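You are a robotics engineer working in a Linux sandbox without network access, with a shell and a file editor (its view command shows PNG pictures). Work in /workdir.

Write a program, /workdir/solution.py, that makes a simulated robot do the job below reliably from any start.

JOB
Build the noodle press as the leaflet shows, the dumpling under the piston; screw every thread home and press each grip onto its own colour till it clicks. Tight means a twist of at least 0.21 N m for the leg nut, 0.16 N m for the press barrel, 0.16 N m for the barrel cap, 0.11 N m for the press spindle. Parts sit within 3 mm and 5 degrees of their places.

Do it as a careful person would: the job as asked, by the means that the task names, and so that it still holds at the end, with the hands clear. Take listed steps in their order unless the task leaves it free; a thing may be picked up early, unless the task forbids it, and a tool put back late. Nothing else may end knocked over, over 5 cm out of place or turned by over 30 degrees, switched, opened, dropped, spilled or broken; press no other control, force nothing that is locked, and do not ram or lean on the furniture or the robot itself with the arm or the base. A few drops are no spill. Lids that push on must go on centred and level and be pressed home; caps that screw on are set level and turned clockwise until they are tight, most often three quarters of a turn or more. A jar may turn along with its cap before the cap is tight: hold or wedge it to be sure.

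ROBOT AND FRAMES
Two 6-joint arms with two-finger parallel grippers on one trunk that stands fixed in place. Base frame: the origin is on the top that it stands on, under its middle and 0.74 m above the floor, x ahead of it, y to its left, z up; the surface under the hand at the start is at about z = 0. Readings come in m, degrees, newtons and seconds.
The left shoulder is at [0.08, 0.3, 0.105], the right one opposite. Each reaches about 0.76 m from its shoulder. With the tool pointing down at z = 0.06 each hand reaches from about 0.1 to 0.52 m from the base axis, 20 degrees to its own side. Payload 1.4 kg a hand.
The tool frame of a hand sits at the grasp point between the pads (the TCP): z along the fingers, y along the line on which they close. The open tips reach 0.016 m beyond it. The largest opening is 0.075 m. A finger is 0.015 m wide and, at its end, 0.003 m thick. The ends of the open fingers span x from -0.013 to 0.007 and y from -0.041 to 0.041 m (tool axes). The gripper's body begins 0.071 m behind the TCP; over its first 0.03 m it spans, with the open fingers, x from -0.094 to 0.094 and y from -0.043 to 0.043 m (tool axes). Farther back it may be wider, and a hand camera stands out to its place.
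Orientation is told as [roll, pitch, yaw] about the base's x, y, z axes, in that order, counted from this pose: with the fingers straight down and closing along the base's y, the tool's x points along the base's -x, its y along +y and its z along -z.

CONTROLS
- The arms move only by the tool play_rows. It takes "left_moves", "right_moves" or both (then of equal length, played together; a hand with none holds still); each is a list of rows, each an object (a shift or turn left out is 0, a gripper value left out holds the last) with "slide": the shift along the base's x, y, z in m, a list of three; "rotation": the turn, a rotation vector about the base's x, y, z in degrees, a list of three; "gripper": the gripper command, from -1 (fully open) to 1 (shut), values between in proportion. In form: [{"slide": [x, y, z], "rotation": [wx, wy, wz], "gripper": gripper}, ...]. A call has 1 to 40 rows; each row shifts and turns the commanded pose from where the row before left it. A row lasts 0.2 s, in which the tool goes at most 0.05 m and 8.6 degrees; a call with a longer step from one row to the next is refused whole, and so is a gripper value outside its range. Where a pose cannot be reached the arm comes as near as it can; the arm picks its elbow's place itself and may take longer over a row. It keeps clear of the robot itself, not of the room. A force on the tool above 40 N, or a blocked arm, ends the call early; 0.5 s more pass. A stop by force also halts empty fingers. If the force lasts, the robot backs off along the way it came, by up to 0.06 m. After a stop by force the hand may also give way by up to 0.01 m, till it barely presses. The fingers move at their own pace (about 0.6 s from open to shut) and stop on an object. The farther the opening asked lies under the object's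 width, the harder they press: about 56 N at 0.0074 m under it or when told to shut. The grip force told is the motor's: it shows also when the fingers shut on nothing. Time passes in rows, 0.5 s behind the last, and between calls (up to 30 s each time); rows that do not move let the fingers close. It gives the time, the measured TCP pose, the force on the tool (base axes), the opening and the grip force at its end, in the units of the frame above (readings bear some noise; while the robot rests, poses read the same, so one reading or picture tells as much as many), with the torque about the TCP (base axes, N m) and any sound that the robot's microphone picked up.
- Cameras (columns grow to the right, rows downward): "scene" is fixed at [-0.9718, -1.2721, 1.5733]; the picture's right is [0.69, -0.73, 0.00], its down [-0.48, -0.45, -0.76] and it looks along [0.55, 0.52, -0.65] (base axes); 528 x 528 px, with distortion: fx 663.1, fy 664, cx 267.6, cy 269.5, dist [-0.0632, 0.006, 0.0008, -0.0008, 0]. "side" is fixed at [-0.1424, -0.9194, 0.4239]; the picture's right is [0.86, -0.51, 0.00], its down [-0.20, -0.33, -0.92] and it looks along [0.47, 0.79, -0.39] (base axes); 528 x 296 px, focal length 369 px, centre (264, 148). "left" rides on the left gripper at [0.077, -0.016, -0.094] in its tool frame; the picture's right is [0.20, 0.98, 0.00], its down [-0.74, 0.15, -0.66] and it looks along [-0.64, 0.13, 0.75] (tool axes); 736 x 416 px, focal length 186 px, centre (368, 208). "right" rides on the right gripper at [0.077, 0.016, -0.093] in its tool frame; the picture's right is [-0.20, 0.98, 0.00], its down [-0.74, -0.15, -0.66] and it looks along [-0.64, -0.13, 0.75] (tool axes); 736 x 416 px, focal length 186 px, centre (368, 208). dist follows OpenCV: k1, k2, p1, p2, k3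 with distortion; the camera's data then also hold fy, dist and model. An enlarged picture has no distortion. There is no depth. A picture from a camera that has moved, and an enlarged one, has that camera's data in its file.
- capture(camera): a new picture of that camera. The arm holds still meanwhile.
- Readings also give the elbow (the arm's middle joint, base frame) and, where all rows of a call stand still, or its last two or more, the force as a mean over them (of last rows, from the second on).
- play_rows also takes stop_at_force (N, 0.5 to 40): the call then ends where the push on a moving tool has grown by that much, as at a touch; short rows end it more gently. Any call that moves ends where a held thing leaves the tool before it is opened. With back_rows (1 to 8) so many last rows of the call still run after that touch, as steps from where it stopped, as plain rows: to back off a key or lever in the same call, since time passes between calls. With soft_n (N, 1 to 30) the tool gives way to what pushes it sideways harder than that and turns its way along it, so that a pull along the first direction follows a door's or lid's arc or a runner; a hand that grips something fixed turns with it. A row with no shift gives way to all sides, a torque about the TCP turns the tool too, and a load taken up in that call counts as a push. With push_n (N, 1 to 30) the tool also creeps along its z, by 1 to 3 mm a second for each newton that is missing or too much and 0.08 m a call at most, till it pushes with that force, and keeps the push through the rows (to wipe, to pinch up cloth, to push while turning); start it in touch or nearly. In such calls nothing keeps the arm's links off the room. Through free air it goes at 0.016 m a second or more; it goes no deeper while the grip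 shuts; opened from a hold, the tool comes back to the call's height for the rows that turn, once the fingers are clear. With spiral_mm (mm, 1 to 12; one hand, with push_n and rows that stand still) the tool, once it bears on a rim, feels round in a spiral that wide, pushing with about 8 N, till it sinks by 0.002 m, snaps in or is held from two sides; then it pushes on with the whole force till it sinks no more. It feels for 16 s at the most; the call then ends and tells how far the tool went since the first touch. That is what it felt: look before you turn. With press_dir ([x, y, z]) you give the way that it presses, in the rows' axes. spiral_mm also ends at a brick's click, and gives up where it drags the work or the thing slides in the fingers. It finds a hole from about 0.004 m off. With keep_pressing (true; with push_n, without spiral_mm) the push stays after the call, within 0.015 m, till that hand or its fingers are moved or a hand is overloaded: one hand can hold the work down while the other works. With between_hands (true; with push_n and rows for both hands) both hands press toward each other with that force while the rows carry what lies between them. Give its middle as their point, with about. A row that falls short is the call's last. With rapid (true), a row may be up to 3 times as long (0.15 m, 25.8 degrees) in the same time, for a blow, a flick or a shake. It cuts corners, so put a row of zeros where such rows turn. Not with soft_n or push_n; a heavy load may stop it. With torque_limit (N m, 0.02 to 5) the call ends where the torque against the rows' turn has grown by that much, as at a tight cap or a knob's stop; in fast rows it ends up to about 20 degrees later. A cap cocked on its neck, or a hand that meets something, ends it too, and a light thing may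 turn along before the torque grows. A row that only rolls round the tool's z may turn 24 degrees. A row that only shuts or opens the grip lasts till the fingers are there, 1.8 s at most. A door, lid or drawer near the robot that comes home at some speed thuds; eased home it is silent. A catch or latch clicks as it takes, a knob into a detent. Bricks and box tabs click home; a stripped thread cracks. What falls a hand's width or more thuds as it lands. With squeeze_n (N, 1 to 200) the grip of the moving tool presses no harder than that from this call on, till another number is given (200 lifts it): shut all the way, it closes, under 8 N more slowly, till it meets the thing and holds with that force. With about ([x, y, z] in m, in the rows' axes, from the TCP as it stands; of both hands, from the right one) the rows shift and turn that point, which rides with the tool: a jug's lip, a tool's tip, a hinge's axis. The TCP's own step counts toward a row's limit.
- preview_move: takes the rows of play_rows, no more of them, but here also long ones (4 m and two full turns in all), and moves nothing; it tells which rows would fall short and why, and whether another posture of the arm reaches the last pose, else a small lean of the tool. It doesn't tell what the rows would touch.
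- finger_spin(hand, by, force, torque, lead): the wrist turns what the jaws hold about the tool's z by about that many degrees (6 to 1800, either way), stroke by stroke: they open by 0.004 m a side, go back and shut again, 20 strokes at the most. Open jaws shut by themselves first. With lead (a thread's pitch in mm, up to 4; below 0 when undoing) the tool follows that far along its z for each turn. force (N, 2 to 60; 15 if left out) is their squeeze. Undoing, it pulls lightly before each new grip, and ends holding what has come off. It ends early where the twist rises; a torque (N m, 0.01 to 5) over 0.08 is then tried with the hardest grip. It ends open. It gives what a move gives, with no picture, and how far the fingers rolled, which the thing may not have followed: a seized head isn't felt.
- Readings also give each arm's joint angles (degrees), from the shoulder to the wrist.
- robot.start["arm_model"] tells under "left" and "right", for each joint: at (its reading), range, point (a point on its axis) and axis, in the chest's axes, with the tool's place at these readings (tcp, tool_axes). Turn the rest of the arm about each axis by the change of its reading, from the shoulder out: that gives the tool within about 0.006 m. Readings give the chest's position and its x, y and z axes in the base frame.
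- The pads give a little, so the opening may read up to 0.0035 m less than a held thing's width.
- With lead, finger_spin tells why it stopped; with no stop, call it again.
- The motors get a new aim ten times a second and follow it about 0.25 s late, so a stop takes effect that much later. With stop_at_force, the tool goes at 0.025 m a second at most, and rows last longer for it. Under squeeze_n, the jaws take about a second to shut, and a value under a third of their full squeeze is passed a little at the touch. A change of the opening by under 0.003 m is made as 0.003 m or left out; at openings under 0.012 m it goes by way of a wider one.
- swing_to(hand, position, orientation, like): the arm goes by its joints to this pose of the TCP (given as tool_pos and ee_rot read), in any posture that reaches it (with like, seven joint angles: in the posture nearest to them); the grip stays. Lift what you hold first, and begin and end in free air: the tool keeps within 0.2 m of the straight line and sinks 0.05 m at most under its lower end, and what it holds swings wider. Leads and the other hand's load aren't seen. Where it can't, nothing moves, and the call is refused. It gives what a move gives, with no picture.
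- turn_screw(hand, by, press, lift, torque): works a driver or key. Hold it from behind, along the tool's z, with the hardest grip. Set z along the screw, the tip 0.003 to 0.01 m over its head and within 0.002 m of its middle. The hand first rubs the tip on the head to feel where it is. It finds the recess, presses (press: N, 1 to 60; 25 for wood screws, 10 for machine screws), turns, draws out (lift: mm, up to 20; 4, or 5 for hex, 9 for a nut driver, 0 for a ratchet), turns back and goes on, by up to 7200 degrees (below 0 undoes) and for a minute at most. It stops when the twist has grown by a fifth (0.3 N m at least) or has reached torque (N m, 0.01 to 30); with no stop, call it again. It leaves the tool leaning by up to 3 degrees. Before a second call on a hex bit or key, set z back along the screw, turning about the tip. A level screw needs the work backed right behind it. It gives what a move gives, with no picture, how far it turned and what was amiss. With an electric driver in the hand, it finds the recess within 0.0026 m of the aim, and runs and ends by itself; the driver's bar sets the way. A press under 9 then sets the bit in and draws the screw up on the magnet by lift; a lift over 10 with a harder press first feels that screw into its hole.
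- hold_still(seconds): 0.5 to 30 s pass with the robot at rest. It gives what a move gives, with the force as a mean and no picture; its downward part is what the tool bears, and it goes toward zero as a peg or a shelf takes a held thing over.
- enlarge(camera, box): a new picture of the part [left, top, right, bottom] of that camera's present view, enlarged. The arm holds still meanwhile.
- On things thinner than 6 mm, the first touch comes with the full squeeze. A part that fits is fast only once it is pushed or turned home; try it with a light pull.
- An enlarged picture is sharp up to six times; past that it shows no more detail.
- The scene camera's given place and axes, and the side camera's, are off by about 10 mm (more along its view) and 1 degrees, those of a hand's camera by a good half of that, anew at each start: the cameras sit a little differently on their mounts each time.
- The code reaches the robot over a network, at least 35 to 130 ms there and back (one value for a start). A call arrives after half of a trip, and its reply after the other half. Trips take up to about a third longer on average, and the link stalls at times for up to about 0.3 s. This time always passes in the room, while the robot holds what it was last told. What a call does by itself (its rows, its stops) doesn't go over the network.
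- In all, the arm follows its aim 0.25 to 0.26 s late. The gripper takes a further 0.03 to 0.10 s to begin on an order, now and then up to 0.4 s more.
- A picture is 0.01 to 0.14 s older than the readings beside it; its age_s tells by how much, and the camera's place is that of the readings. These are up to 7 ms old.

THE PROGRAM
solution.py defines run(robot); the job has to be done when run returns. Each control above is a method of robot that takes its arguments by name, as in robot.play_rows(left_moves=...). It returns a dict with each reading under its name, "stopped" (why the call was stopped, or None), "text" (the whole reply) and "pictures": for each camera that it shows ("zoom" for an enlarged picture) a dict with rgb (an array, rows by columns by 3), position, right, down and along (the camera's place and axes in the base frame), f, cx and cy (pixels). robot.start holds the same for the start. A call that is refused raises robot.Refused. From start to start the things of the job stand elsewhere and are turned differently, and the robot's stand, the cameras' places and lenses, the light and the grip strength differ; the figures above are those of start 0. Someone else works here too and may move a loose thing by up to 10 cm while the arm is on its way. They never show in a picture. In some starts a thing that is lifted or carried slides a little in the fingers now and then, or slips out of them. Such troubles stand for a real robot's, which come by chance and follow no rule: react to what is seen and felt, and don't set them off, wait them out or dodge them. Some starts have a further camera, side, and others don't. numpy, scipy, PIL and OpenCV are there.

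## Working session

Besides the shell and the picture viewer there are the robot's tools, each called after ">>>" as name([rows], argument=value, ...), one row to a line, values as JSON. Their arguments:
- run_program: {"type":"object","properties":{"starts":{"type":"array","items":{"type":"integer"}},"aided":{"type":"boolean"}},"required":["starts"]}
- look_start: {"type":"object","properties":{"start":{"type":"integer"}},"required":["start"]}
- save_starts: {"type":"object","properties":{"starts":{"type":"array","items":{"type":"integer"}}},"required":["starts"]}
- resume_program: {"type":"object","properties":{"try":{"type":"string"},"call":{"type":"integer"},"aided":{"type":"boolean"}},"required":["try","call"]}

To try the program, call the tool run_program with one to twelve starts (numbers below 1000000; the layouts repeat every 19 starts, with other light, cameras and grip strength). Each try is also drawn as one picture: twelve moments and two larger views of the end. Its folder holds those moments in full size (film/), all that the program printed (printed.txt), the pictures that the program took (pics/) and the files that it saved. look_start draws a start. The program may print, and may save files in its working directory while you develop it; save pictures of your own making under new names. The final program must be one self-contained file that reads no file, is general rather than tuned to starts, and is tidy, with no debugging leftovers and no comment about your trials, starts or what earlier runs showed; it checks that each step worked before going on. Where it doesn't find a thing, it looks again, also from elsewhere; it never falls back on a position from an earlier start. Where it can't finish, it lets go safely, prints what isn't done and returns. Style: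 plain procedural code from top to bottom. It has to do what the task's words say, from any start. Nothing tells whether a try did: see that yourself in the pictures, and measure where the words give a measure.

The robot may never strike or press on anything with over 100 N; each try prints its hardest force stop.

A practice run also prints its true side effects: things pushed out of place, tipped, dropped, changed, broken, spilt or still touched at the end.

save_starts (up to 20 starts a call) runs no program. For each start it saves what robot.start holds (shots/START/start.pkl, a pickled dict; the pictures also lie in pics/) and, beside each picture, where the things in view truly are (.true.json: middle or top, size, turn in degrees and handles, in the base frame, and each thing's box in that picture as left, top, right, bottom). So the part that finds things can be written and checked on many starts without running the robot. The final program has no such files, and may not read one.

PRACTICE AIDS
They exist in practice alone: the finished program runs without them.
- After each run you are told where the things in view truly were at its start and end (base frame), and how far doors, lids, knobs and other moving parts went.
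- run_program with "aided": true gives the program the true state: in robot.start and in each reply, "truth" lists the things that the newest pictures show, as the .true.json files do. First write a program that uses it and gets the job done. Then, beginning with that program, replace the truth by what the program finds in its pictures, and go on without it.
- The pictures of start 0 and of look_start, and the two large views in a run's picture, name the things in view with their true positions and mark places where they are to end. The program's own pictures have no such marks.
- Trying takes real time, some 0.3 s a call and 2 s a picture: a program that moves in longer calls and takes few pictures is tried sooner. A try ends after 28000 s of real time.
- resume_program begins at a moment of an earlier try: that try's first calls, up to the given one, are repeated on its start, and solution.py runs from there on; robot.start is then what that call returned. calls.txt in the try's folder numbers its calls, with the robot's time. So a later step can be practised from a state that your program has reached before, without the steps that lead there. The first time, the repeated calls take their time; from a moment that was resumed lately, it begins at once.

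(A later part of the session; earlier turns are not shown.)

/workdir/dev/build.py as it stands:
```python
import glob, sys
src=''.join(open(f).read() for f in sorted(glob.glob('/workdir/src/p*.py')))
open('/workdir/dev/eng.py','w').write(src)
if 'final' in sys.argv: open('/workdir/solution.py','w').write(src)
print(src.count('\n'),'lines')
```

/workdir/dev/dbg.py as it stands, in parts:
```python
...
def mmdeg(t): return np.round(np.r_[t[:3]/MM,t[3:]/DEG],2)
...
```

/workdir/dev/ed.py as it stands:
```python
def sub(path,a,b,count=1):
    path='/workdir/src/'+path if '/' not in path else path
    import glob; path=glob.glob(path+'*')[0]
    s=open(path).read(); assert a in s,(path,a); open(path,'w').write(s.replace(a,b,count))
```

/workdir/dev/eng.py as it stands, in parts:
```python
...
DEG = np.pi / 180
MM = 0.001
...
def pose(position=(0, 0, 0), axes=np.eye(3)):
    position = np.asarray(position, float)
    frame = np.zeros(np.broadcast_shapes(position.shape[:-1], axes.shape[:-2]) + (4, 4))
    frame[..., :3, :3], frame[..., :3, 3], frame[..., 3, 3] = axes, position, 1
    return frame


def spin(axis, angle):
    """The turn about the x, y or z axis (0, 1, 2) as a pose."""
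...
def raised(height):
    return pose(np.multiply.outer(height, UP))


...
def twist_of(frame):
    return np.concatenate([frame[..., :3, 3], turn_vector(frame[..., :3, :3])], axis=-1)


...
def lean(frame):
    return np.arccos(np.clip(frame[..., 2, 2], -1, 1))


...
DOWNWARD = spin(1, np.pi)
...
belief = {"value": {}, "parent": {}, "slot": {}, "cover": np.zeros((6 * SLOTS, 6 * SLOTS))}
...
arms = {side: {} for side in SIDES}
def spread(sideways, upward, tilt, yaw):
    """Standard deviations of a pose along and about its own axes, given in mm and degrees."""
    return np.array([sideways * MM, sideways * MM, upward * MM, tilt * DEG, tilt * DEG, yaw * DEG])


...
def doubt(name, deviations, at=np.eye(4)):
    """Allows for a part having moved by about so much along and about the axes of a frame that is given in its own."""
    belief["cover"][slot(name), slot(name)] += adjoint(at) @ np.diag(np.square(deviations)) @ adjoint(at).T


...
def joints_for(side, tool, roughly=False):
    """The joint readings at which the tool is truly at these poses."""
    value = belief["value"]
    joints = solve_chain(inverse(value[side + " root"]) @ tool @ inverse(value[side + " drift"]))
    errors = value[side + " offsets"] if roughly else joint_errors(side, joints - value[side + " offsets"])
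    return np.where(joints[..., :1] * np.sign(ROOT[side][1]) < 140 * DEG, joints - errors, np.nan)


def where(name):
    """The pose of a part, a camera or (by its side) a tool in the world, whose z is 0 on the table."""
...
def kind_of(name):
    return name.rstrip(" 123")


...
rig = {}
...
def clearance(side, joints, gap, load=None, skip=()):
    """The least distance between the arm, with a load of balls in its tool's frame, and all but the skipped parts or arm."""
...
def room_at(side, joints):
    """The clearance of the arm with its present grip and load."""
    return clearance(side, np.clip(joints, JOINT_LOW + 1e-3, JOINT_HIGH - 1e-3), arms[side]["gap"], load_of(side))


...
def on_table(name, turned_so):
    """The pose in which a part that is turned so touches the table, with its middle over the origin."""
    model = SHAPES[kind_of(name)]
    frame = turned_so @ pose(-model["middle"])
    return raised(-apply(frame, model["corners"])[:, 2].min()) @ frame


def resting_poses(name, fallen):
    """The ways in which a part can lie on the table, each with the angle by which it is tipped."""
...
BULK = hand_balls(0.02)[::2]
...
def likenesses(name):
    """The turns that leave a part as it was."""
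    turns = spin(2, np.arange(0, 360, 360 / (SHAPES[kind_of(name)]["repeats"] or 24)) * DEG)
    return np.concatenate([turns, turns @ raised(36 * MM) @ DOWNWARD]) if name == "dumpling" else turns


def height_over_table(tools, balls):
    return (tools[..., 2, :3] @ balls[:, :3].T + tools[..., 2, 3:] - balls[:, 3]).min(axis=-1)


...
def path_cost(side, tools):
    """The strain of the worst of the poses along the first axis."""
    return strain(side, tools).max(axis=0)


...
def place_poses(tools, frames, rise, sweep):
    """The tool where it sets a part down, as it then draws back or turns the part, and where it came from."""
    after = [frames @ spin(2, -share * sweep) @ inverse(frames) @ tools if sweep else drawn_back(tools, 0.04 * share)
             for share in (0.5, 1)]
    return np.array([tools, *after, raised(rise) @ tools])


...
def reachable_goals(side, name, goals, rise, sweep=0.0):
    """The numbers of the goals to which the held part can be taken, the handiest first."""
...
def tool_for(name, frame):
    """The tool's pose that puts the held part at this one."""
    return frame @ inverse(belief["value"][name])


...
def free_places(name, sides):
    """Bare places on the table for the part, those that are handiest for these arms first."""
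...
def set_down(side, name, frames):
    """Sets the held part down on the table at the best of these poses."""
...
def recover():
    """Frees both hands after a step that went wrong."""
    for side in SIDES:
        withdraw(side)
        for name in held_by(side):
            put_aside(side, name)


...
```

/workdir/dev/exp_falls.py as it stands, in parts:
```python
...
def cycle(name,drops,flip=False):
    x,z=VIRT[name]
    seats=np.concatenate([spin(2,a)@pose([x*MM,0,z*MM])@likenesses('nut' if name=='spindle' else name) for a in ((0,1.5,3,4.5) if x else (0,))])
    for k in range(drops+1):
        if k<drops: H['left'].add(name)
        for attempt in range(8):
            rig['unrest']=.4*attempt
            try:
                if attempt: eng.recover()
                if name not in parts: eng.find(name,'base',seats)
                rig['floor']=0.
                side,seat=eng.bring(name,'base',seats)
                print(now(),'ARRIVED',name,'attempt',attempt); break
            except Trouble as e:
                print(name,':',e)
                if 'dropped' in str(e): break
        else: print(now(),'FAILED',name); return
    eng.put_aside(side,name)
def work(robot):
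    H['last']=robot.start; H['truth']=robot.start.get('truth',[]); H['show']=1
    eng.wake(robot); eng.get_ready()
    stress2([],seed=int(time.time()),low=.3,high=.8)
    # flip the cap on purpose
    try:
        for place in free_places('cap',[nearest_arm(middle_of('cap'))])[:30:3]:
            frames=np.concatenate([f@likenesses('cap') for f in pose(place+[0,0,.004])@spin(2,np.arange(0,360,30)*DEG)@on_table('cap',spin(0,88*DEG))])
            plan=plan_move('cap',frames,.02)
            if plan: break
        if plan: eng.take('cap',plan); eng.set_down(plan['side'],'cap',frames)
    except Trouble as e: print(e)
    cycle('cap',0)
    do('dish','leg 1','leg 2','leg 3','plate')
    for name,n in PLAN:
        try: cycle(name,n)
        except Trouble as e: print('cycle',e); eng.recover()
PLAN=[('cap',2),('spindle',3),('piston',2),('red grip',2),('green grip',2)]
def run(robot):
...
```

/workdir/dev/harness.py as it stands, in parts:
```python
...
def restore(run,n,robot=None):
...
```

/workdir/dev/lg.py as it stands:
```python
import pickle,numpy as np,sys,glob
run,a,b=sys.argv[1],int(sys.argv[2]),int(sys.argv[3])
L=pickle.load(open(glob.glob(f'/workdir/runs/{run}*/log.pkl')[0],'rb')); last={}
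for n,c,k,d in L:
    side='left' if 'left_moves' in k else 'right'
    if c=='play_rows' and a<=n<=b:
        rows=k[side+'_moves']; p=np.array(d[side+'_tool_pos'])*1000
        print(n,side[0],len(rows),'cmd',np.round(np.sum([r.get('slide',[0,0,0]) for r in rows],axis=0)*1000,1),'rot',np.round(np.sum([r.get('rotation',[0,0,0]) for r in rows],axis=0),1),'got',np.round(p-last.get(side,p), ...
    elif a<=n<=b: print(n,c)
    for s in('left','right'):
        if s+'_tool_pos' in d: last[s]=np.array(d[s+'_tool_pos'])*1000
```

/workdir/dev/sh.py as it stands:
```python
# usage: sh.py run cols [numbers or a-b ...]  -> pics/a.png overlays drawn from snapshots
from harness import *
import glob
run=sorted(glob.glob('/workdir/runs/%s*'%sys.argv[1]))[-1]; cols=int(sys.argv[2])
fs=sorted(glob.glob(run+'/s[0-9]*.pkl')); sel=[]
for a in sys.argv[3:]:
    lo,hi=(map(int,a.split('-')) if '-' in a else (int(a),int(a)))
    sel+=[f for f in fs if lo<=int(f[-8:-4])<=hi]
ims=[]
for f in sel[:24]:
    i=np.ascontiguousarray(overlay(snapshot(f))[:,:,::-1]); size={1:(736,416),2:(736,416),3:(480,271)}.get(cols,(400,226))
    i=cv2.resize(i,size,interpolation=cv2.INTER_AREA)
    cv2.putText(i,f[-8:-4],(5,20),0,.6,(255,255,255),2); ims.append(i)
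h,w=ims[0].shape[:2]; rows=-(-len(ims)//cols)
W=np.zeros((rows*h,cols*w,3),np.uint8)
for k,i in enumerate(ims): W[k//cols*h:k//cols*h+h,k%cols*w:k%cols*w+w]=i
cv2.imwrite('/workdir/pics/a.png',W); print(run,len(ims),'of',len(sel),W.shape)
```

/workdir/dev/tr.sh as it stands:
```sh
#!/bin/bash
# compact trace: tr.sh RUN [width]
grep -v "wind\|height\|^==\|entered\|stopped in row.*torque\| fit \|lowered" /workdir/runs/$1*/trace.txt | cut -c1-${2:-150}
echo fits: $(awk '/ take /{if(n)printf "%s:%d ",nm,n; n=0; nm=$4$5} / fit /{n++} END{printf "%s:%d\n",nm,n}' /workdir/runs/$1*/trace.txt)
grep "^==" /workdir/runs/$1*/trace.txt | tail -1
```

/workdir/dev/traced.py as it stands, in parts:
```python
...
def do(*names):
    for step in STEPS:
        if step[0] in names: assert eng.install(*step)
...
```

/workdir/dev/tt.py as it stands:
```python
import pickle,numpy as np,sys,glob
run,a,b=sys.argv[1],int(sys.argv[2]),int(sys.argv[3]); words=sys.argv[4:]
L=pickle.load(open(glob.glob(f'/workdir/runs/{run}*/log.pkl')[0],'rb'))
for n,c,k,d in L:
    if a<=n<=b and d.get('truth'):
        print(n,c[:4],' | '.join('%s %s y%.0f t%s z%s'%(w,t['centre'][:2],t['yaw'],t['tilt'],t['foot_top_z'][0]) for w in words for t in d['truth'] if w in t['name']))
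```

>>> run_program(starts=[11], aided=true)

```text
start 11: the program ran to its end; ended at 696 s after 598 calls; force stops 0; side effects: np head is still touched; picture: runs/093_start11/film.png
truly, at the start (base frame, m): press base middle [0.365, -0.27, 0.018], turned 178.0 degrees; noodle dish middle [0.146, 0.163, 0.014], turned -179.0 degrees; press leg middle [0.474, -0.433, 0.054], turned -110.0 degrees; press leg middle [0.457, -0.48, 0.054], turned -110.0 degrees; press leg middle [0.44, -0.528, 0.054], turned -110.0 degrees; press top plate middle [0.316, -0.014, 0.009], turned -88.0 degrees; noodle die middle [0.146, -0.131, 0.008], turned -150.0 degrees; rice dumpling middle [0.499, -0.094, 0.018], turned 168.0 degrees; press piston middle [0.207, -0.332, 0.015], turned 112.0 degrees; leg nut middle [0.201, -0.203, 0.007], turned 9.0 degrees; leg nut middle [0.272, -0.568, 0.007], turned -146.0 degrees; leg nut middle [0.238, -0.51, 0.007], turned -97.0 degrees; press barrel middle [0.407, 0.195, 0.039], turned 148.0 degrees; barrel cap middle [0.316, -0.484, 0.014], turned -44.0 degrees; press spindle middle [0.42, -0.584, 0.046], turned -20.0 degrees; red spindle grip middle [0.127, -0.588, 0.011], turned -117.0 degrees
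truly, at the end (base frame, m): press base middle [0.365, -0.27, 0.018], turned 178.0 degrees; noodle dish middle [0.367, -0.271, 0.028], turned 62.0 degrees; press leg middle [0.363, -0.35, 0.062], turned -92.0 degrees; press leg middle [0.436, -0.231, 0.062], turned -62.0 degrees; press leg middle [0.297, -0.228, 0.062], turned -32.0 degrees; press top plate middle [0.364, -0.289, 0.093], turned 178.0 degrees; noodle die middle [0.146, -0.131, 0.008], turned -150.0 degrees; rice dumpling middle [0.499, -0.094, 0.018], turned 168.0 degrees; press piston middle [0.207, -0.332, 0.015], turned 112.0 degrees; leg nut middle [0.201, -0.203, 0.007], turned 9.0 degrees; leg nut middle [0.272, -0.568, 0.007], turned -146.0 degrees; leg nut middle [0.238, -0.51, 0.007], turned -97.0 degrees; press barrel middle [0.407, 0.195, 0.039], turned 148.0 degrees; barrel cap middle [0.364, -0.268, 0.198], turned -158.0 degrees; press spindle middle [0.423, -0.559, 0.046], turned -16.0 degrees; red spindle grip middle [0.127, -0.588, 0.011], turned -117.0 degrees
[233 t261] ARRIVED cap attempt 1
[598 t696] ARRIVED cap attempt 0
```

```bash
cd /workdir; dev/tr.sh 093 170 | grep -v "comb " | head -90; tail -30 runs/093_start11/trace.txt | cut -c1-170
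```

```text
  gauge [ 0.72 -5.53  1.1 ] median 0.9 missing: []
[94 t114] take cap right cost 2.07 placing 1.39 tilt 45 [ 0.325 -0.484  0.   ]
[108 t134] set down cap
   [122 t153] looked from elsewhere cap 0.08 []
   [124 t156] looked from elsewhere cap 0.09 []
it is not where it was put
[124 t156] find cap
   [127 t159] looked from elsewhere cap 0.04 []
   [135 t164] way round cap 0.76
   [135 t164] way round cap 0.50
[135 t164] found cap [ 0.016 -0.502  0.027] lean 179 [([0.004, -0.494], 17.0, 177, -0.001)]
[159 t188] take cap right cost 5.06 placing 3.58 tilt 127 [ 0.016 -0.502  0.027]
   [166 t194] way round cap 0.70
   [166 t194] way round cap 0.30
[178 t205] set down cap
   [192 t228] looked from elsewhere cap 0.03 []
   [194 t230] looked from elsewhere cap 0.06 []
cap : it is not where it was put
[194 t230] find cap
   [197 t233] looked from elsewhere cap 0.02 []
   [205 t239] way round cap 0.83
   [205 t239] way round cap 0.39
[205 t239] found cap [ 0.199 -0.036 -0.001] lean 0 [([0.198, -0.034], -56.0, 0, 0.0)]
[212 t243] take cap right cost 2.07 placing 1.52 tilt 23 [ 0.199 -0.036 -0.001]
   [218 t247] way round cap 0.82
   [218 t247] way round cap 0.33
[233 t261] ARRIVED cap attempt 1
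[233 t261] set down cap
[249 t279] take dish right cost 1.19 placing 0.68 tilt 34 [ 0.143  0.156 -0.   ]
   [262 t294] SLID dish 0.75 [-1.4  1.5  5.7  6.2 -2.5  3.4]
[278 t314] DONE dish [([0.367, -0.271], 62.0, 0, 0.014)]
[278 t314] take leg 1 right cost 0.86 placing 0.31 tilt 15 [ 0.477 -0.425  0.006]
[310 t356] DONE leg 1 [([0.363, -0.35], -92.0, 0, 0.014)]
[310 t356] take leg 2 right cost 0.97 placing 0.51 tilt 23 [ 0.464 -0.475  0.007]
[350 t407] DONE leg 2 [([0.436, -0.231], -62.0, 0, 0.014)]
[350 t407] take leg 3 right cost 1.20 placing 0.49 tilt 15 [ 0.451 -0.526  0.005]
   [367 t425] SLID leg 3 0.87 [-5.6  0.6 -4.3  0.5  1.   0.2]
   [376 t442] SLID leg 3 0.94 [-55.6  -0.   16.3  -1.4  45.9  -0.1]
   [378 t446] SLID leg 3 0.92 [-11.   -1.2  -0.   -1.4   5.9  -0.3]
   [384 t456] SLID leg 3 0.85 [-3.  -3.4 -2.2 -2.6  1.5 -0.8]
   [392 t468] SLID leg 3 0.90 [-20.9  -2.4   3.5  -1.9  20.3  -1.1]
   [395 t473] NOT ENTERED [-48.7  15.1  30.9  -1.8  23.4] F[-2  2 -2] T0.03 g7.0
leg 3: it did not go in
[395 t473] set down leg 3
   [408 t493] looked from elsewhere leg 3 0.47 []
[408 t493] take leg 3 right cost 1.47 placing 0.66 tilt 8 [ 0.06  -0.542 -0.   ]
leg 3: it is no longer where it was
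[413 t496] find leg 3
   [415 t499] looked from elsewhere leg 3 0.53 []
   [423 t505] way round leg 3 0.93
   [423 t505] way round leg 3 0.70
[423 t505] found leg 3 [ 0.051 -0.526  0.004] lean 92 [([0.059, -0.56], -155.0, 90, 0.0)]
[435 t508] take leg 3 right cost 2.68 placing 1.92 tilt 90 [ 0.051 -0.526  0.004]
   [440 t514] way round leg 3 0.90
   [440 t514] way round leg 3 0.64
[449 t524] set down leg 3
[458 t535] take leg 3 right cost 3.73 placing 2.31 tilt 60 [ 0.054 -0.507  0.007]
   [463 t539] way round leg 3 0.97
   [463 t539] way round leg 3 0.81
[488 t573] DONE leg 3 [([0.297, -0.228], -32.0, 1, 0.014)]
[488 t573] take plate right cost 1.00 placing 0.71 tilt 15 [ 0.297 -0.014 -0.01 ]
   [503 t589] SLID plate 0.96 [-4.4 -2.1  5.1  0.1  0.8  0.5]
[533 t632] DONE plate []
[538 t634] take cap right cost 1.55 placing 1.26 tilt 23 [ 0.142 -0.017 -0.   ]
   [544 t638] way round cap 0.84
   [544 t638] way round cap 0.38
[558 t653] DROP cap u 0.71 at [ 0.343 -0.159  0.14 ] base [ 0.37  -0.269]
cap : dropped
[559 t654] find cap
   [565 t659] way round cap 0.83
   [565 t659] way round cap 0.39
[565 t659] found cap [ 0.353 -0.172  0.011] lean 22 [([0.348, -0.167], -101.0, 22, -0.003)]
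[565 t659] take cap right cost 1.27 placing 1.14 tilt 23 [ 0.353 -0.172  0.011]
   [570 t663] way round cap 0.79
   [570 t663] way round cap 0.36
[579 t675] DROP cap u 0.40 at [ 0.379 -0.191  0.117] base [ 0.371 -0.269]
cap : dropped
[580 t676] find cap
   [582 t678] looked from elsewhere cap 0.83 [([0.366, -0.17], -113.0, 27, -0.004)]
[582 t678] found cap [ 0.372 -0.175  0.014] lean 27 [([0.366, -0.17], -113.0, 27, -0.004)]
[582 t678] take cap right cost 0.99 placing 0.61 tilt 30 [ 0.372 -0.175  0.014]
   [587 t682] way round cap 0.84
   [587 t682] way round cap 0.36
[598 t696] ARRIVED cap attempt 0
[598 t696] set down cap
cycle its place can't be reached with this grasp
[598 t696] set down cap
Traceback (most recent call last):
  File "solution.py", line 39, in work
    try: cycle(name,n)
  File "/workdir/dev/eng.py", line 1969, in hover
    raise Trouble("its place can't be reached with this grasp")
eng.Trouble: its place can't be reached with this grasp

During handling of the above exception, another exception occurred:

Traceback (most recent call last):
  File "/workdir/dev/harness.py", line 58, in run
    try: work(robot)
         ~~~~^^^^^^^
  File "solution.py", line 40, in work
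    except Trouble as e: print('cycle',e); eng.recover()
                                           ~~~~~~~~~~~^^
  File "/workdir/dev/eng.py", line 2584, in recover
    put_aside(side, name)
    ~~~~~~~~~^^^^^^^^^^^^
  File "/workdir/dev/eng.py", line 2063, in put_aside
    set_down(side, name, frames)
    ~~~~~~~~^^^^^^^^^^^^^^^^^^^^
  File "/workdir/dev/traced.py", line 10, in g
    r=f(*a,**k)
  File "/workdir/dev/eng.py", line 2044, in set_down
    frame = frames[hover(side, name, frames, 0.02)]
                   ~~~~~^^^^^^^^^^^^^^^^^^^^^^^^^^
  File "/workdir/dev/traced.py", line 101, in hover
    return _hover(side,name,goals,rise,sweep)
  File "/workdir/dev/eng.py", line 1969, in hover
    raise Trouble("its place can't be reached with this grasp")
eng.Trouble: its place can't be reached with this grasp
== [598] end  sim 696 real 614 (waiting 511)
```

```bash
cd /workdir && sed -n '/take leg 3 right cost 1.20/,/NOT ENTERED/p;/DONE leg 3/,/DONE plate/p' runs/093_start11/trace.txt | cut -c1-190; python dev/tt.py 093 486 598 "top plate" | awk 'NR%4==1' | head -20; python dev/sh.py 093 3 492-533
```

```text
[350 t407] take leg 3 right cost 1.20 placing 0.49 tilt 15 [ 0.451 -0.526  0.005]
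   [367 t425] SLID leg 3 0.87 [-5.6  0.6 -4.3  0.5  1.   0.2]
   [370 t432] fit [18.7  6.4 43.1  1.7 -4.4] [24.1  4.5 44.5  1.5 -3.8] F[-1  1 26] T0.00 g7.0 [([0.298, -0.213], -40.0, 5, 0.036)]
   [376 t442] SLID leg 3 0.94 [-55.6  -0.   16.3  -1.4  45.9  -0.1]
   [376 t442] fit [ 62.4   7.6  29.    3.4 -13.6] [20.5  2.  32.5  1.2 32.3] F[ 1 16 21] T-0.33 g7.4 [([0.307, -0.195], -46.0, 29, 0.033)]
   [378 t446] SLID leg 3 0.92 [-11.   -1.2  -0.   -1.4   5.9  -0.3]
   [378 t446] fit [30.5  2.8 34.2  1.7 29.7] [ 4.4  7.7 39.2 -0.2 35.7] F[ 1  4 14] T-0.14 g7.2 [([0.308, -0.193], -44.0, 32, 0.032)]
   [384 t456] SLID leg 3 0.85 [-3.  -3.4 -2.2 -2.6  1.5 -0.8]
   [384 t456] fit [ 2.5 -1.2 27.3 -4.6 -1.4] [-1.4 -7.2 25.5 -7.5 -0.2] F[3 1 8] T0.00 g7.0 [([0.301, -0.226], -43.0, 12, 0.035)]
   [386 t459] fit [-11.4  -3.3  28.2  -9.6   2.1] [-17.7  -2.4  27.7  -9.7   3.2] F[1 1 0] T0.05 g7.0 [([0.29, -0.231], -41.0, 16, 0.036)]
   [392 t468] SLID leg 3 0.90 [-20.9  -2.4   3.5  -1.9  20.3  -1.1]
   [392 t468] fit [ 1.   6.1 21.9 -0.3 -2.3] [-18.6   1.2  25.1  -2.9  17.4] F[1 4 6] T0.01 g7.0 [([0.295, -0.226], -35.0, 21, 0.036)]
   [394 t470] fit [-33.7   8.2  18.1  -2.3  21.3] [-35.2   7.1  17.2  -2.5  20. ] F[ 0  1 -2] T0.00 g7.0 [([0.281, -0.234], -34.0, 25, 0.027)]
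   [395 t473] NOT ENTERED [-48.7  15.1  30.9  -1.8  23.4] F[-2  2 -2] T0.03 g7.0
[488 t573] DONE leg 3 [([0.297, -0.228], -32.0, 1, 0.014)]
== [488] leg 3  sim 573 real 509 (waiting 420)
[488 t573] take plate right cost 1.00 placing 0.71 tilt 15 [ 0.297 -0.014 -0.01 ]
   [503 t589] SLID plate 0.96 [-4.4 -2.1  5.1  0.1  0.8  0.5]
   [510 t601] fit [ 0.   1.8 37.2  0.3 -0.3] [-0.4  1.9 37.2  0.3 -0.1] F[4 0 0] T0.06 g63.4 []
   [515 t608] lowered [ 3.8 -0.8 22.4 -0.2 -1. ] F[0 3 8] T0.04 g63.4 []
   [516 t608] fit [ 3.8 -0.8 22.4 -0.2 -1. ] [ 4.2 -0.8 23.  -0.1 -1.2] F[0 3 8] T0.04 g63.4 []
   [518 t610] fit [ 4.  -1.6 33.7 -0.4 -1. ] [ 4.  -2.  33.7 -0.4 -1. ] F[-3  0 -4] T-0.02 g63.4 []
   [527 t622] lowered [ 0.5  1.1  8.6 -0.   0.1] F[1 0 9] T-0.02 g63.4 []
   [530 t629] lowered [ 3.4  1.2  0.3 -0.3  1.6] F[2 2 6] T0.01 g63.4 []
   [530 t629] entered [ 3.4  1.2  0.3 -0.3  1.6] F[2 2 6] T0.01 g63.4
[533 t632] DONE plate []
486 play top plate [0.316, -0.014] y-88 t0 z0.0
490 play top plate [0.316, -0.014] y-88 t0 z0.0
494 play top plate [0.316, -0.014] y-88 t0 z0.0
498 play top plate [0.316, -0.014] y-88 t0 z0.0
502 play top plate [0.316, -0.013] y-88 t0 z0.0
506 play top plate [0.315, -0.025] y-92 t6 z0.048
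510 enla top plate [0.366, -0.289] y178 t1 z0.122
514 play top plate [0.365, -0.292] y178 t1 z0.107
518 enla top plate [0.364, -0.294] y178 t1 z0.117
522 play top plate [0.366, -0.29] y178 t0 z0.11
526 play top plate [0.366, -0.29] y178 t0 z0.095
530 play top plate [0.367, -0.292] y178 t2 z0.082
534 play top plate [0.364, -0.289] y178 t0 z0.084
538 prev top plate [0.364, -0.289] y178 t0 z0.084
542 capt top plate [0.364, -0.289] y178 t0 z0.084
546 play top plate [0.364, -0.289] y178 t0 z0.084
550 play top plate [0.364, -0.289] y178 t0 z0.084
554 enla top plate [0.364, -0.289] y178 t0 z0.084
558 play top plate [0.364, -0.289] y178 t0 z0.084
562 enla top plate [0.364, -0.289] y178 t0 z0.084
/workdir/runs/093_start11 9 of 9 (813, 1440, 3)
```

```bash
cd /workdir && python dev/lg.py 093 351 372 | cut -c1-200; python dev/tt.py 093 356 371 "press leg" "spindle" | cut -c1-220; python dev/sh.py 093 3 355-371
```

```text
351 r 1 cmd [0 0 0] rot [0 0 0] got [0.4 0.  0.7] F [1.0, 1.0, -0.3] gap 0.0285  {'squeeze_n': 200} 
352 r 7 cmd [  28.5 -168.5   52.4] rot [ -6.5   8.1 -35.3] got [  30.5 -168.3   54.9] F [-4.0, 1.1, -2.0] gap 0.0285  {} 
353 r 5 cmd [ -1.  -95.8 -67.1] rot [  5.9  13.2 -16.2] got [  0.7 -95.6 -65. ] F [-2.9, 2.2, -1.4] gap 0.0285  {} 
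354 capture
355 enlarge
356 r 3 cmd [ 3.3 -1.2 -0.9] rot [-0.4 -3.   1.3] got [-0.2 -0.5 -3.8] F [5.0, -2.1, 1.5] gap 0.0285  {} 
357 r 2 cmd [-5.   2.2  0.3] rot [ 0.5  1.2 -1.2] got [-1.7  0.6  0.1] F [0.1, -0.1, -1.4] gap 0.0285  {} 
358 r 6 cmd [ 17.   -7.3 -54.2] rot [-0.7 -0.5 -0.1] got [ 14.8  -5.4 -51.6] F [-0.7, -0.1, 0.9] gap 0.0285  {} 
359 enlarge
360 r 4 cmd [ 1.9  1.2 -8.4] rot [0.2 0.6 0. ] got [ 0.8  1.5 -9.7] F [-3.1, 1.3, -1.1] gap 0.0285  {} 
361 r 2 cmd [-2.9  2.7  1.1] rot [0.9 0.6 0.4] got [-1.   0.4  0.9] F [-4.7, 2.6, -0.7] gap 0.0285  {} 
362 r 2 cmd [ 4.7 -3.4  0.5] rot [-0.8 -1.1  0.2] got [ 1.9 -1.5 -0.7] F [2.2, -2.4, 0.8] gap 0.0285  {} 
363 r 2 cmd [-4.2  3.   0.9] rot [ 0.7  0.9 -0.5] got [-1.2  1.1  0.1] F [4.2, -1.6, 0.3] gap 0.0285  {} 
364 r 1 cmd [0 0 0] rot [0 0 0] got [-0.6  0.3  0.3] F [-2.1, 0.7, -0.6] gap 0.0134  {'squeeze_n': 200} 
365 enlarge
366 r 5 cmd [-0.9 -0.1 38.7] rot [0.  0.4 0.4] got [ 3.2 -2.5 40.6] F [-4.4, 2.1, -3.4] gap 0.007  {} 
367 enlarge
368 r 16 cmd [-154.3  276.8   60.9] rot [ 11.  -19.8  77.5] got [-161.   275.9   59.4] F [2.0, -1.0, 0.1] gap 0.007  {} 
369 r 6 cmd [ 10.6   7.6 -53.5] rot [-15.9   9.1   0.3] got [ 15.1  23.6 -43.9] F [-1.4, 0.7, 25.8] gap 0.007  {} 
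370 enlarge
371 r 7 cmd [-13.7  -1.9  -9.2] rot [-16.5  -1.1   8. ] got [  6.9  31.7 -14.8] F [-0.6, 11.7, 21.6] gap 0.007  {} 
372 r 2 cmd [-0.5 -6.2 -4.1] rot [-1.3  0.6  1.2] got [ 3.8  0.8 -3. ] F [-1.8, 16.5, 22.1] gap 0.0072  {} 
356 play press leg [0.363, -0.35] y-92 t0 z0.014 | press leg [0.436, -0.231] y-62 t0 z0.014 | press leg [0.44, -0.528] y-110 t0 z0.006 | spindle [0.42, -0.584] y-20 t0 z0.006 | spindle [0.127, -0.588] y-117 t90 z0.0
357 play press leg [0.363, -0.35] y-92 t0 z0.014 | press leg [0.436, -0.231] y-62 t0 z0.014 | press leg [0.44, -0.528] y-110 t0 z0.006 | spindle [0.42, -0.584] y-20 t0 z0.006 | spindle [0.127, -0.588] y-117 t90 z0.0
358 play press leg [0.363, -0.35] y-92 t0 z0.014 | press leg [0.436, -0.231] y-62 t0 z0.014 | press leg [0.44, -0.528] y-110 t0 z0.006 | spindle [0.42, -0.584] y-20 t0 z0.006 | spindle [0.127, -0.588] y-117 t90 z0.0
359 enla press leg [0.363, -0.35] y-92 t0 z0.014 | press leg [0.436, -0.231] y-62 t0 z0.014 | press leg [0.44, -0.528] y-110 t0 z0.006 | spindle [0.42, -0.584] y-20 t0 z0.006 | spindle [0.127, -0.588] y-117 t90 z0.0
360 play press leg [0.363, -0.35] y-92 t0 z0.014 | press leg [0.436, -0.231] y-62 t0 z0.014 | press leg [0.44, -0.528] y-110 t0 z0.006 | spindle [0.42, -0.584] y-20 t0 z0.006 | spindle [0.127, -0.588] y-117 t90 z0.0
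361 play press leg [0.363, -0.35] y-92 t0 z0.014 | press leg [0.436, -0.231] y-62 t0 z0.014 | press leg [0.44, -0.528] y-110 t0 z0.006 | spindle [0.42, -0.584] y-20 t0 z0.006 | spindle [0.127, -0.588] y-117 t90 z0.0
362 play press leg [0.363, -0.35] y-92 t0 z0.014 | press leg [0.436, -0.231] y-62 t0 z0.014 | press leg [0.44, -0.528] y-110 t0 z0.006 | spindle [0.42, -0.584] y-20 t0 z0.006 | spindle [0.127, -0.588] y-117 t90 z0.0
363 play press leg [0.363, -0.35] y-92 t0 z0.014 | press leg [0.436, -0.231] y-62 t0 z0.014 | press leg [0.44, -0.528] y-110 t0 z0.006 | spindle [0.42, -0.584] y-20 t0 z0.006 | spindle [0.127, -0.588] y-117 t90 z0.0
364 play press leg [0.363, -0.35] y-92 t0 z0.014 | press leg [0.436, -0.231] y-62 t0 z0.014 | press leg [0.44, -0.527] y-110 t0 z0.007 | spindle [0.42, -0.584] y-20 t0 z0.006 | spindle [0.127, -0.588] y-117 t90 z0.0
365 enla press leg [0.363, -0.35] y-92 t0 z0.014 | press leg [0.436, -0.231] y-62 t0 z0.014 | press leg [0.44, -0.527] y-110 t0 z0.007 | spindle [0.42, -0.584] y-20 t0 z0.006 | spindle [0.127, -0.588] y-117 t90 z0.0
366 play press leg [0.363, -0.35] y-92 t0 z0.014 | press leg [0.436, -0.231] y-62 t0 z0.014 | press leg [0.439, -0.527] y-109 t1 z0.012 | spindle [0.42, -0.584] y-19 t0 z0.006 | spindle [0.127, -0.588] y-117 t90 z0.0
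367 enla press leg [0.363, -0.35] y-92 t0 z0.014 | press leg [0.436, -0.231] y-62 t0 z0.014 | press leg [0.439, -0.527] y-109 t1 z0.012 | spindle [0.42, -0.584] y-19 t0 z0.006 | spindle [0.127, -0.588] y-117 t90 z0.0
368 play press leg [0.363, -0.35] y-92 t0 z0.014 | press leg [0.436, -0.231] y-62 t0 z0.014 | press leg [0.29, -0.231] y-32 t18 z0.077 | spindle [0.423, -0.559] y-16 t6 z0.005 | spindle [0.127, -0.588] y-117 t90 z0.0
369 play press leg [0.363, -0.35] y-92 t0 z0.014 | press leg [0.436, -0.231] y-62 t0 z0.014 | press leg [0.298, -0.213] y-39 t5 z0.036 | spindle [0.423, -0.559] y-16 t6 z0.005 | spindle [0.127, -0.588] y-117 t90 z0.0
370 enla press leg [0.363, -0.35] y-92 t0 z0.014 | press leg [0.436, -0.231] y-62 t0 z0.014 | press leg [0.298, -0.213] y-40 t5 z0.036 | spindle [0.423, -0.559] y-16 t6 z0.005 | spindle [0.127, -0.588] y-117 t90 z0.0
371 play press leg [0.363, -0.35] y-92 t0 z0.014 | press leg [0.436, -0.231] y-62 t0 z0.014 | press leg [0.302, -0.19] y-39 t33 z0.032 | spindle [0.423, -0.559] y-16 t6 z0.005 | spindle [0.127, -0.588] y-117 t90 z0.0
/workdir/runs/093_start11 5 of 5 (542, 1440, 3)
```

```bash
cd /workdir && cat > /tmp/a.py <<'E'
import sys; sys.path.insert(0,'/workdir/dev')
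from harness import *
restore('093',598)
side='right'; name='cap'
print(belief['parent'][name], where(name)[:3,3], lean(where(name))/DEG, lean(where(side)@DOWNWARD)/DEG, mmdeg(twist_of(belief['value'][name])).round(0), rig['floor'], rig['unrest'])
print(room_at(side,arms[side]['joints'][None]), (arms[side]['joints']/DEG).round(0))
pl=free_places(name,[side]); print(len(pl), pl[:24:4])
places = pose(pl[:24:4])[:, None, None]
rests = np.array([frame for _, frame in resting_poses(name, True)])
frames = (places @ rests[:, None] @ likenesses(name)).reshape(-1, 4, 4)
print(len(frames), reachable_goals(side,name,frames,.02))
pp=place_poses(tool_for(name,frames),frames,.02,0); print(np.sort(path_cost(side,pp))[:5], height_over_table(pp[0],BULK).max())
print(clearance(side,joints_for(side,pp[:,np.argsort(path_cost(side,pp))[:5]]),arms[side]['gap']+.006))
E
python /tmp/a.py; sed -n 135,238p src/p2_shapes.py
```

```text
right [ 0.37  -0.268  0.185] 0.688598957079065 29.7485366299154 [   3.   -0.   14.   94. -122.  -25.] 0.0 0.0
[0.035] [  2.  -4.   5. -24.  11.  20.]
605 [[ 0.08 -0.5   0.  ]
 [ 0.24 -0.06  0.  ]
 [ 0.18 -0.02  0.  ]
 [ 0.12 -0.5   0.  ]
 [ 0.14 -0.02  0.  ]
 [ 0.06 -0.54  0.  ]]
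288 []
[inf inf inf inf inf] -0.0032110295203876503
[[-1. -1. -1. -1. -1.]
 [-1. -1. -1. -1. -1.]
 [-1. -1. -1. -1. -1.]
 [-1. -1. -1. -1. -1.]]
FINGER = faces_of(np.array(
    [(x, y, z) for x, z, thick in ((7.5, 16, 3), (-7, 16, 3), (-62, -40, 18), (-62, -60, 24), (7.5, -60, 24))
     for y in (0, thick)]) * MM)


def finger_balls():
    """Balls (x, y, z, radius) that fill the finger on the tool's +y side when the hand is shut."""
    balls = []
    for z, radius in ((14, 2), (9, 2.3), (3, 3), (-5, 4), (-15, 5.5), (-28, 8), (-44, 11)):
        back = z - 21 + 1.3 * radius
        balls += [(x, radius, z, radius) for x in np.linspace(7 - radius, back, 3 + int((7 - back) / (3 * radius)))]
    return np.array(balls + [(x, 12, -58, 13) for x in (-4, -30, -56, -82)]) * MM


FINGER_BALLS = finger_balls()
PALM_BALLS = np.array([(x, y, -75, 16) for x in (-82, -57, -32, -7) for y in (-29, 0, 29)]
                      + [(-44, 0, z, 36) for z in (-105, -135, -165)] + [(-78, 0, -98, 20)]) * MM
CAMERA_BALLS = np.array([(10, 0, -118, 16), (45, 0, -115, 16), (85, -16, -108, 20), (85, 16, -108, 20)]) * MM
FOOT_BALLS = np.array([(4, y, -71, 38) for y in range(-78, 79, 26)]) * MM
ARM_BALLS = {
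    0: np.array([(0, 0, -60, 55), (10, 0, 0, 55)]) * MM,
    1: np.array([(0, 0, z, 42) for z in (70, 120, 170, 220, 264)]) * MM,
    2: np.array([(20, 0, 50, 42)] + [(x, 0, 60, 36) for x in (70, 115, 160, 205, 245)]) * MM,
    3: np.array([(0, 0, -40, 42), (32, 0, -28, 34)] + [(x, 0, -74, 42) for x in (-20, 25, 72)]) * MM,
}


def hand_balls(gap):
    finger = FINGER_BALLS + [0, gap / 2, 0, 0]
    return np.vstack([finger, finger * [1, -1, 1, 1], PALM_BALLS, CAMERA_BALLS])


def moved_balls(frames, balls):
    centres = apply(frames, balls[:, :3])
    return np.concatenate([centres, np.broadcast_to(balls[:, 3:], centres.shape[:-1] + (1,))], axis=-1)


def distance_to(model, points):
    """From points in a part's frame to its surface."""
    nearest = np.full(len(points), 9.0)
    for faces in model["solids"]:
        nearest = np.minimum(nearest, (points @ faces[:, :3].T + faces[:, 3]).max(axis=1))
    for x, y, r0, z0, r1, z1 in model["skins"]:
        r, z = np.hypot(points[:, 0] - x, points[:, 1] - y) - r0, points[:, 2] - z0
        share = np.clip((r * (r1 - r0) + z * (z1 - z0)) / ((r1 - r0) ** 2 + (z1 - z0) ** 2), 0, 1)
        nearest = np.minimum(nearest, np.hypot(r - share * (r1 - r0), z - share * (z1 - z0)))
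    return nearest


def behind_solid(faces, eye, rays, ends, swell=-0.2 * MM):
    slopes = rays @ faces[:, :3].T + 1e-12
    crossings = (swell - faces[:, 3] - faces[:, :3] @ eye) / slopes
    entry = np.where(slopes < 0, crossings, 0).max(axis=1)
    return entry < np.minimum(np.where(slopes > 0, crossings, 9).min(axis=1), ends)


def behind_part(model, eye, points):
    """Which points a part hides from the eye, all in the part's frame."""
    rays = points - eye
    ends = 1 - 1.2 * MM / length(rays)
    hidden = np.zeros(len(points), bool)
    for faces in model["solids"]:
        hidden |= behind_solid(faces, eye, rays, ends)
    with np.errstate(all="ignore"):
        for x, y, r0, z0, r1, z1 in model["skins"]:
            start = eye - [x, y, 0]
            if z0 == z1:
                share = (z0 - start[2]) / rays[:, 2]
                r = length(start[:2] + share[:, None] * rays[:, :2])
                hidden |= (share > 0) & (share < ends) & (r >= min(r0, r1)) & (r < max(r0, r1) - 0.2 * MM)
                continue
            slope = (r1 - r0) / (z1 - z0)
            r = r0 - 0.2 * MM + slope * (start[2] - z0)
            a = rays[:, 0] ** 2 + rays[:, 1] ** 2 - (slope * rays[:, 2]) ** 2
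            b = rays[:, :2] @ start[:2] - r * slope * rays[:, 2]
            root = np.sqrt(b * b - a * (start[:2] @ start[:2] - r * r))
            for share in ((-b - root) / a, (-b + root) / a):
                z = start[2] + share * rays[:, 2]
                hidden |= (share > 0) & (share < ends) & (z > min(z0, z1)) & (z < max(z0, z1))
    return hidden


def behind_balls(balls, eye, points):
    rays, offsets = points - eye, balls[:, :3] - eye
    along = rays @ offsets.T / length(rays)[:, None]
    across = length(offsets) ** 2 - along**2
    return ((along > 0) & (along < length(rays)[:, None]) & (across < balls[:, 3] ** 2)).any(axis=1)


def outline(model, eye):
    """The edge samples of a part as seen from the eye, and the number of the edge that each lies on."""
    edges = list(model["edges"])
    for x, y, r0, z0, r1, z1 in model["walls"]:
        cosine = (r0 + (r1 - r0) / (z1 - z0) * (eye[2] - z0)) / np.hypot(eye[0] - x, eye[1] - y)
        if abs(cosine) < 0.999:
            for angle in np.arctan2(eye[1] - y, eye[0] - x) + np.arccos(cosine) * np.array([-1, 1]):
                ends = [np.array([x + r * np.cos(angle), y + r * np.sin(angle), z]) / MM for r, z in ((r0, z0), (r1, z1))]
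                edges.append(line(*ends))
    for first, last, outward, radius in model["fillets"]:
        normal = np.cross(last - first, eye / MM - first)
        normal *= radius * np.sign(normal @ outward) / length(normal)
        if (normal * outward).min() >= 0:
            edges.append(line(first + normal, last + normal))
    return np.vstack(edges), np.repeat(np.arange(len(edges)), [len(one) for one in edges])
```

```bash
cd /workdir && PYTHONPATH=dev python - <<'E'
from ed import sub
sub('p7','''    places = pose(free_places(name, [side])[:24:4])[:, None, None]
    rests = np.array([frame for _, frame in resting_poses(name, True)])
    as_held = spin(2, np.arange(0, 360, 15) * DEG) @ on_table(name, pose(axes=where(name)[:3, :3]))
    frames = (places @ rests[:, None] @ likenesses(name)).reshape(-1, 4, 4)
    if not len(reachable_goals(side, name, frames, 0.02)):
        frames = (places @ as_held).reshape(-1, 4, 4)
    set_down(side, name, frames)
''','''    places = pose(free_places(name, [side])[:24:4])[:, None]
    rests = np.concatenate([frame @ likenesses(name) for _, frame in resting_poses(name, True)])
    as_held = spin(2, np.arange(0, 360, 15) * DEG) @ on_table(name, pose(axes=where(name)[:3, :3]))
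    for poses, height in ((rests, 0), (rests, 6), (as_held, 0), (as_held, 6), (rests, 20), (as_held, 20), (as_held, 50)):
        frames = (raised(height * MM) @ places @ poses).reshape(-1, 4, 4)
        if len(reachable_goals(side, name, frames, 0.02)):
            break
    set_down(side, name, frames)
''')
sub('p7','''    arms[side]["held width"] = plan["width"]
''','''    gap = arms[side]["gap"]
    arms[side].update({"held width": plan["width"], "least gap": max(0.35 * plan["width"], min(gap - 4.5 * MM, 0.75 * gap))})
''')
sub('p5','''arms[side]["gap"] < 0.35 * arms[side]["held width"] or''','''arms[side]["gap"] < arms[side]["least gap"] or''')
sub('p7','''    else:
        doubt(name, spread(0.3, 0.3, 0.7, 0.7))
        note_squared''','''    else:
        doubt(name, spread(0.3, play_in_hand(name), 0.7, 0.7))
        note_squared''')
sub('p7','''            doubt(name, spread(0.2, 0.2, 0.5, 0.5))
''','''            doubt(name, spread(0.2, play_in_hand(name), 0.5, 0.5))
''')
sub('p7','''def check_held(''','''def play_in_hand(name):
    """By how many mm a part may slide along itself in the hand and still look much the same."""
    return 2.5 if kind_of(name) == "leg" else 0.25


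def check_held(''')
E
python dev/build.py; python - <<'E'
s=open('/workdir/dev/exp_falls.py').read()
a=s.index("    # flip the cap"); b=s.index("    do('dish'")
s=s[:a]+s[b:]
s=s.replace("PLAN=[('cap',2),('spindle',3),('piston',2),('red grip',2),('green grip',2)]","PLAN=[('spindle',3),('piston',3),('red grip',2),('green grip',2),('cap',2)]")
s=s.replace("except Trouble as e: print('cycle',e); eng.recover()","except Trouble as e: print('cycle',e)")
s=s.replace("if attempt: eng.recover()","if attempt or k==0: eng.recover()")
open('/workdir/dev/exp_falls.py','w').write(s)
E
cp dev/exp_falls.py solution.py
```

```text
2659 lines
```

>>> run_program(starts=[14], aided=true)

```text
start 14: the program ran to its end; ended at 1573 s after 1324 calls; force stops 0; side effects: none; picture: runs/094_start14/film.png
truly, at the start (base frame, m): press base middle [0.327, 0.242, 0.018], turned -84.0 degrees; noodle dish middle [0.161, 0.674, 0.014], turned 13.0 degrees; press leg middle [0.446, 0.086, 0.054], turned -90.0 degrees; press leg middle [0.446, 0.036, 0.054], turned -90.0 degrees; press leg middle [0.446, -0.014, 0.054], turned -90.0 degrees; press top plate middle [0.141, 0.483, 0.009], turned 27.0 degrees; noodle die middle [0.395, 0.405, 0.008], turned 60.0 degrees; rice dumpling middle [0.589, 0.523, 0.018], turned 105.0 degrees; press piston middle [0.225, -0.108, 0.015], turned 59.0 degrees; leg nut middle [0.452, -0.153, 0.007], turned 137.0 degrees; leg nut middle [0.317, 0.021, 0.007], turned -70.0 degrees; leg nut middle [0.115, 0.189, 0.007], turned 19.0 degrees; press barrel middle [0.475, 0.727, 0.039], turned 42.0 degrees; barrel cap middle [0.327, -0.073, 0.014], turned 85.0 degrees; press spindle middle [0.445, -0.074, 0.046], turned 0.0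 degrees; red spindle grip middle [0.246, -0.19, 0.011], turned 147.0 degrees
truly, at the end (base frame, m): press base middle [0.327, 0.242, 0.018], turned -84.0 degrees; noodle dish middle [0.327, 0.242, 0.028], turned -96.0 degrees; press leg middle [0.295, 0.169, 0.062], turned -114.0 degrees; press leg middle [0.406, 0.251, 0.062], turned -83.0 degrees; press leg middle [0.279, 0.306, 0.062], turned -53.0 degrees; press top plate middle [0.348, 0.245, 0.093], turned -83.0 degrees; noodle die middle [0.082, 0.575, 0.008], turned -146.0 degrees; rice dumpling middle [0.589, 0.523, 0.018], turned 105.0 degrees; press piston middle [0.082, 0.576, 0.018], turned -65.0 degrees; leg nut middle [0.452, -0.153, 0.007], turned 137.0 degrees; leg nut middle [0.317, 0.024, 0.007], turned -71.0 degrees; leg nut middle [0.115, 0.189, 0.007], turned 19.0 degrees; press barrel middle [0.475, 0.727, 0.039], turned 42.0 degrees; barrel cap middle [0.2, 0.535, 0.014], turned 141.0 degrees; press spindle middle [0.419, -0.004, 0.019], turned -51.0 degrees; red spindle grip middle [0.09, 0.1, 0.01], turned 13.0 degrees
[537 t661] FAILED spindle
[846 t1024] ARRIVED piston attempt 5
[1052 t1259] ARRIVED red grip attempt 0
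[1181 t1400] ARRIVED green grip attempt 0
[1316 t1560] ARRIVED cap attempt 1
```

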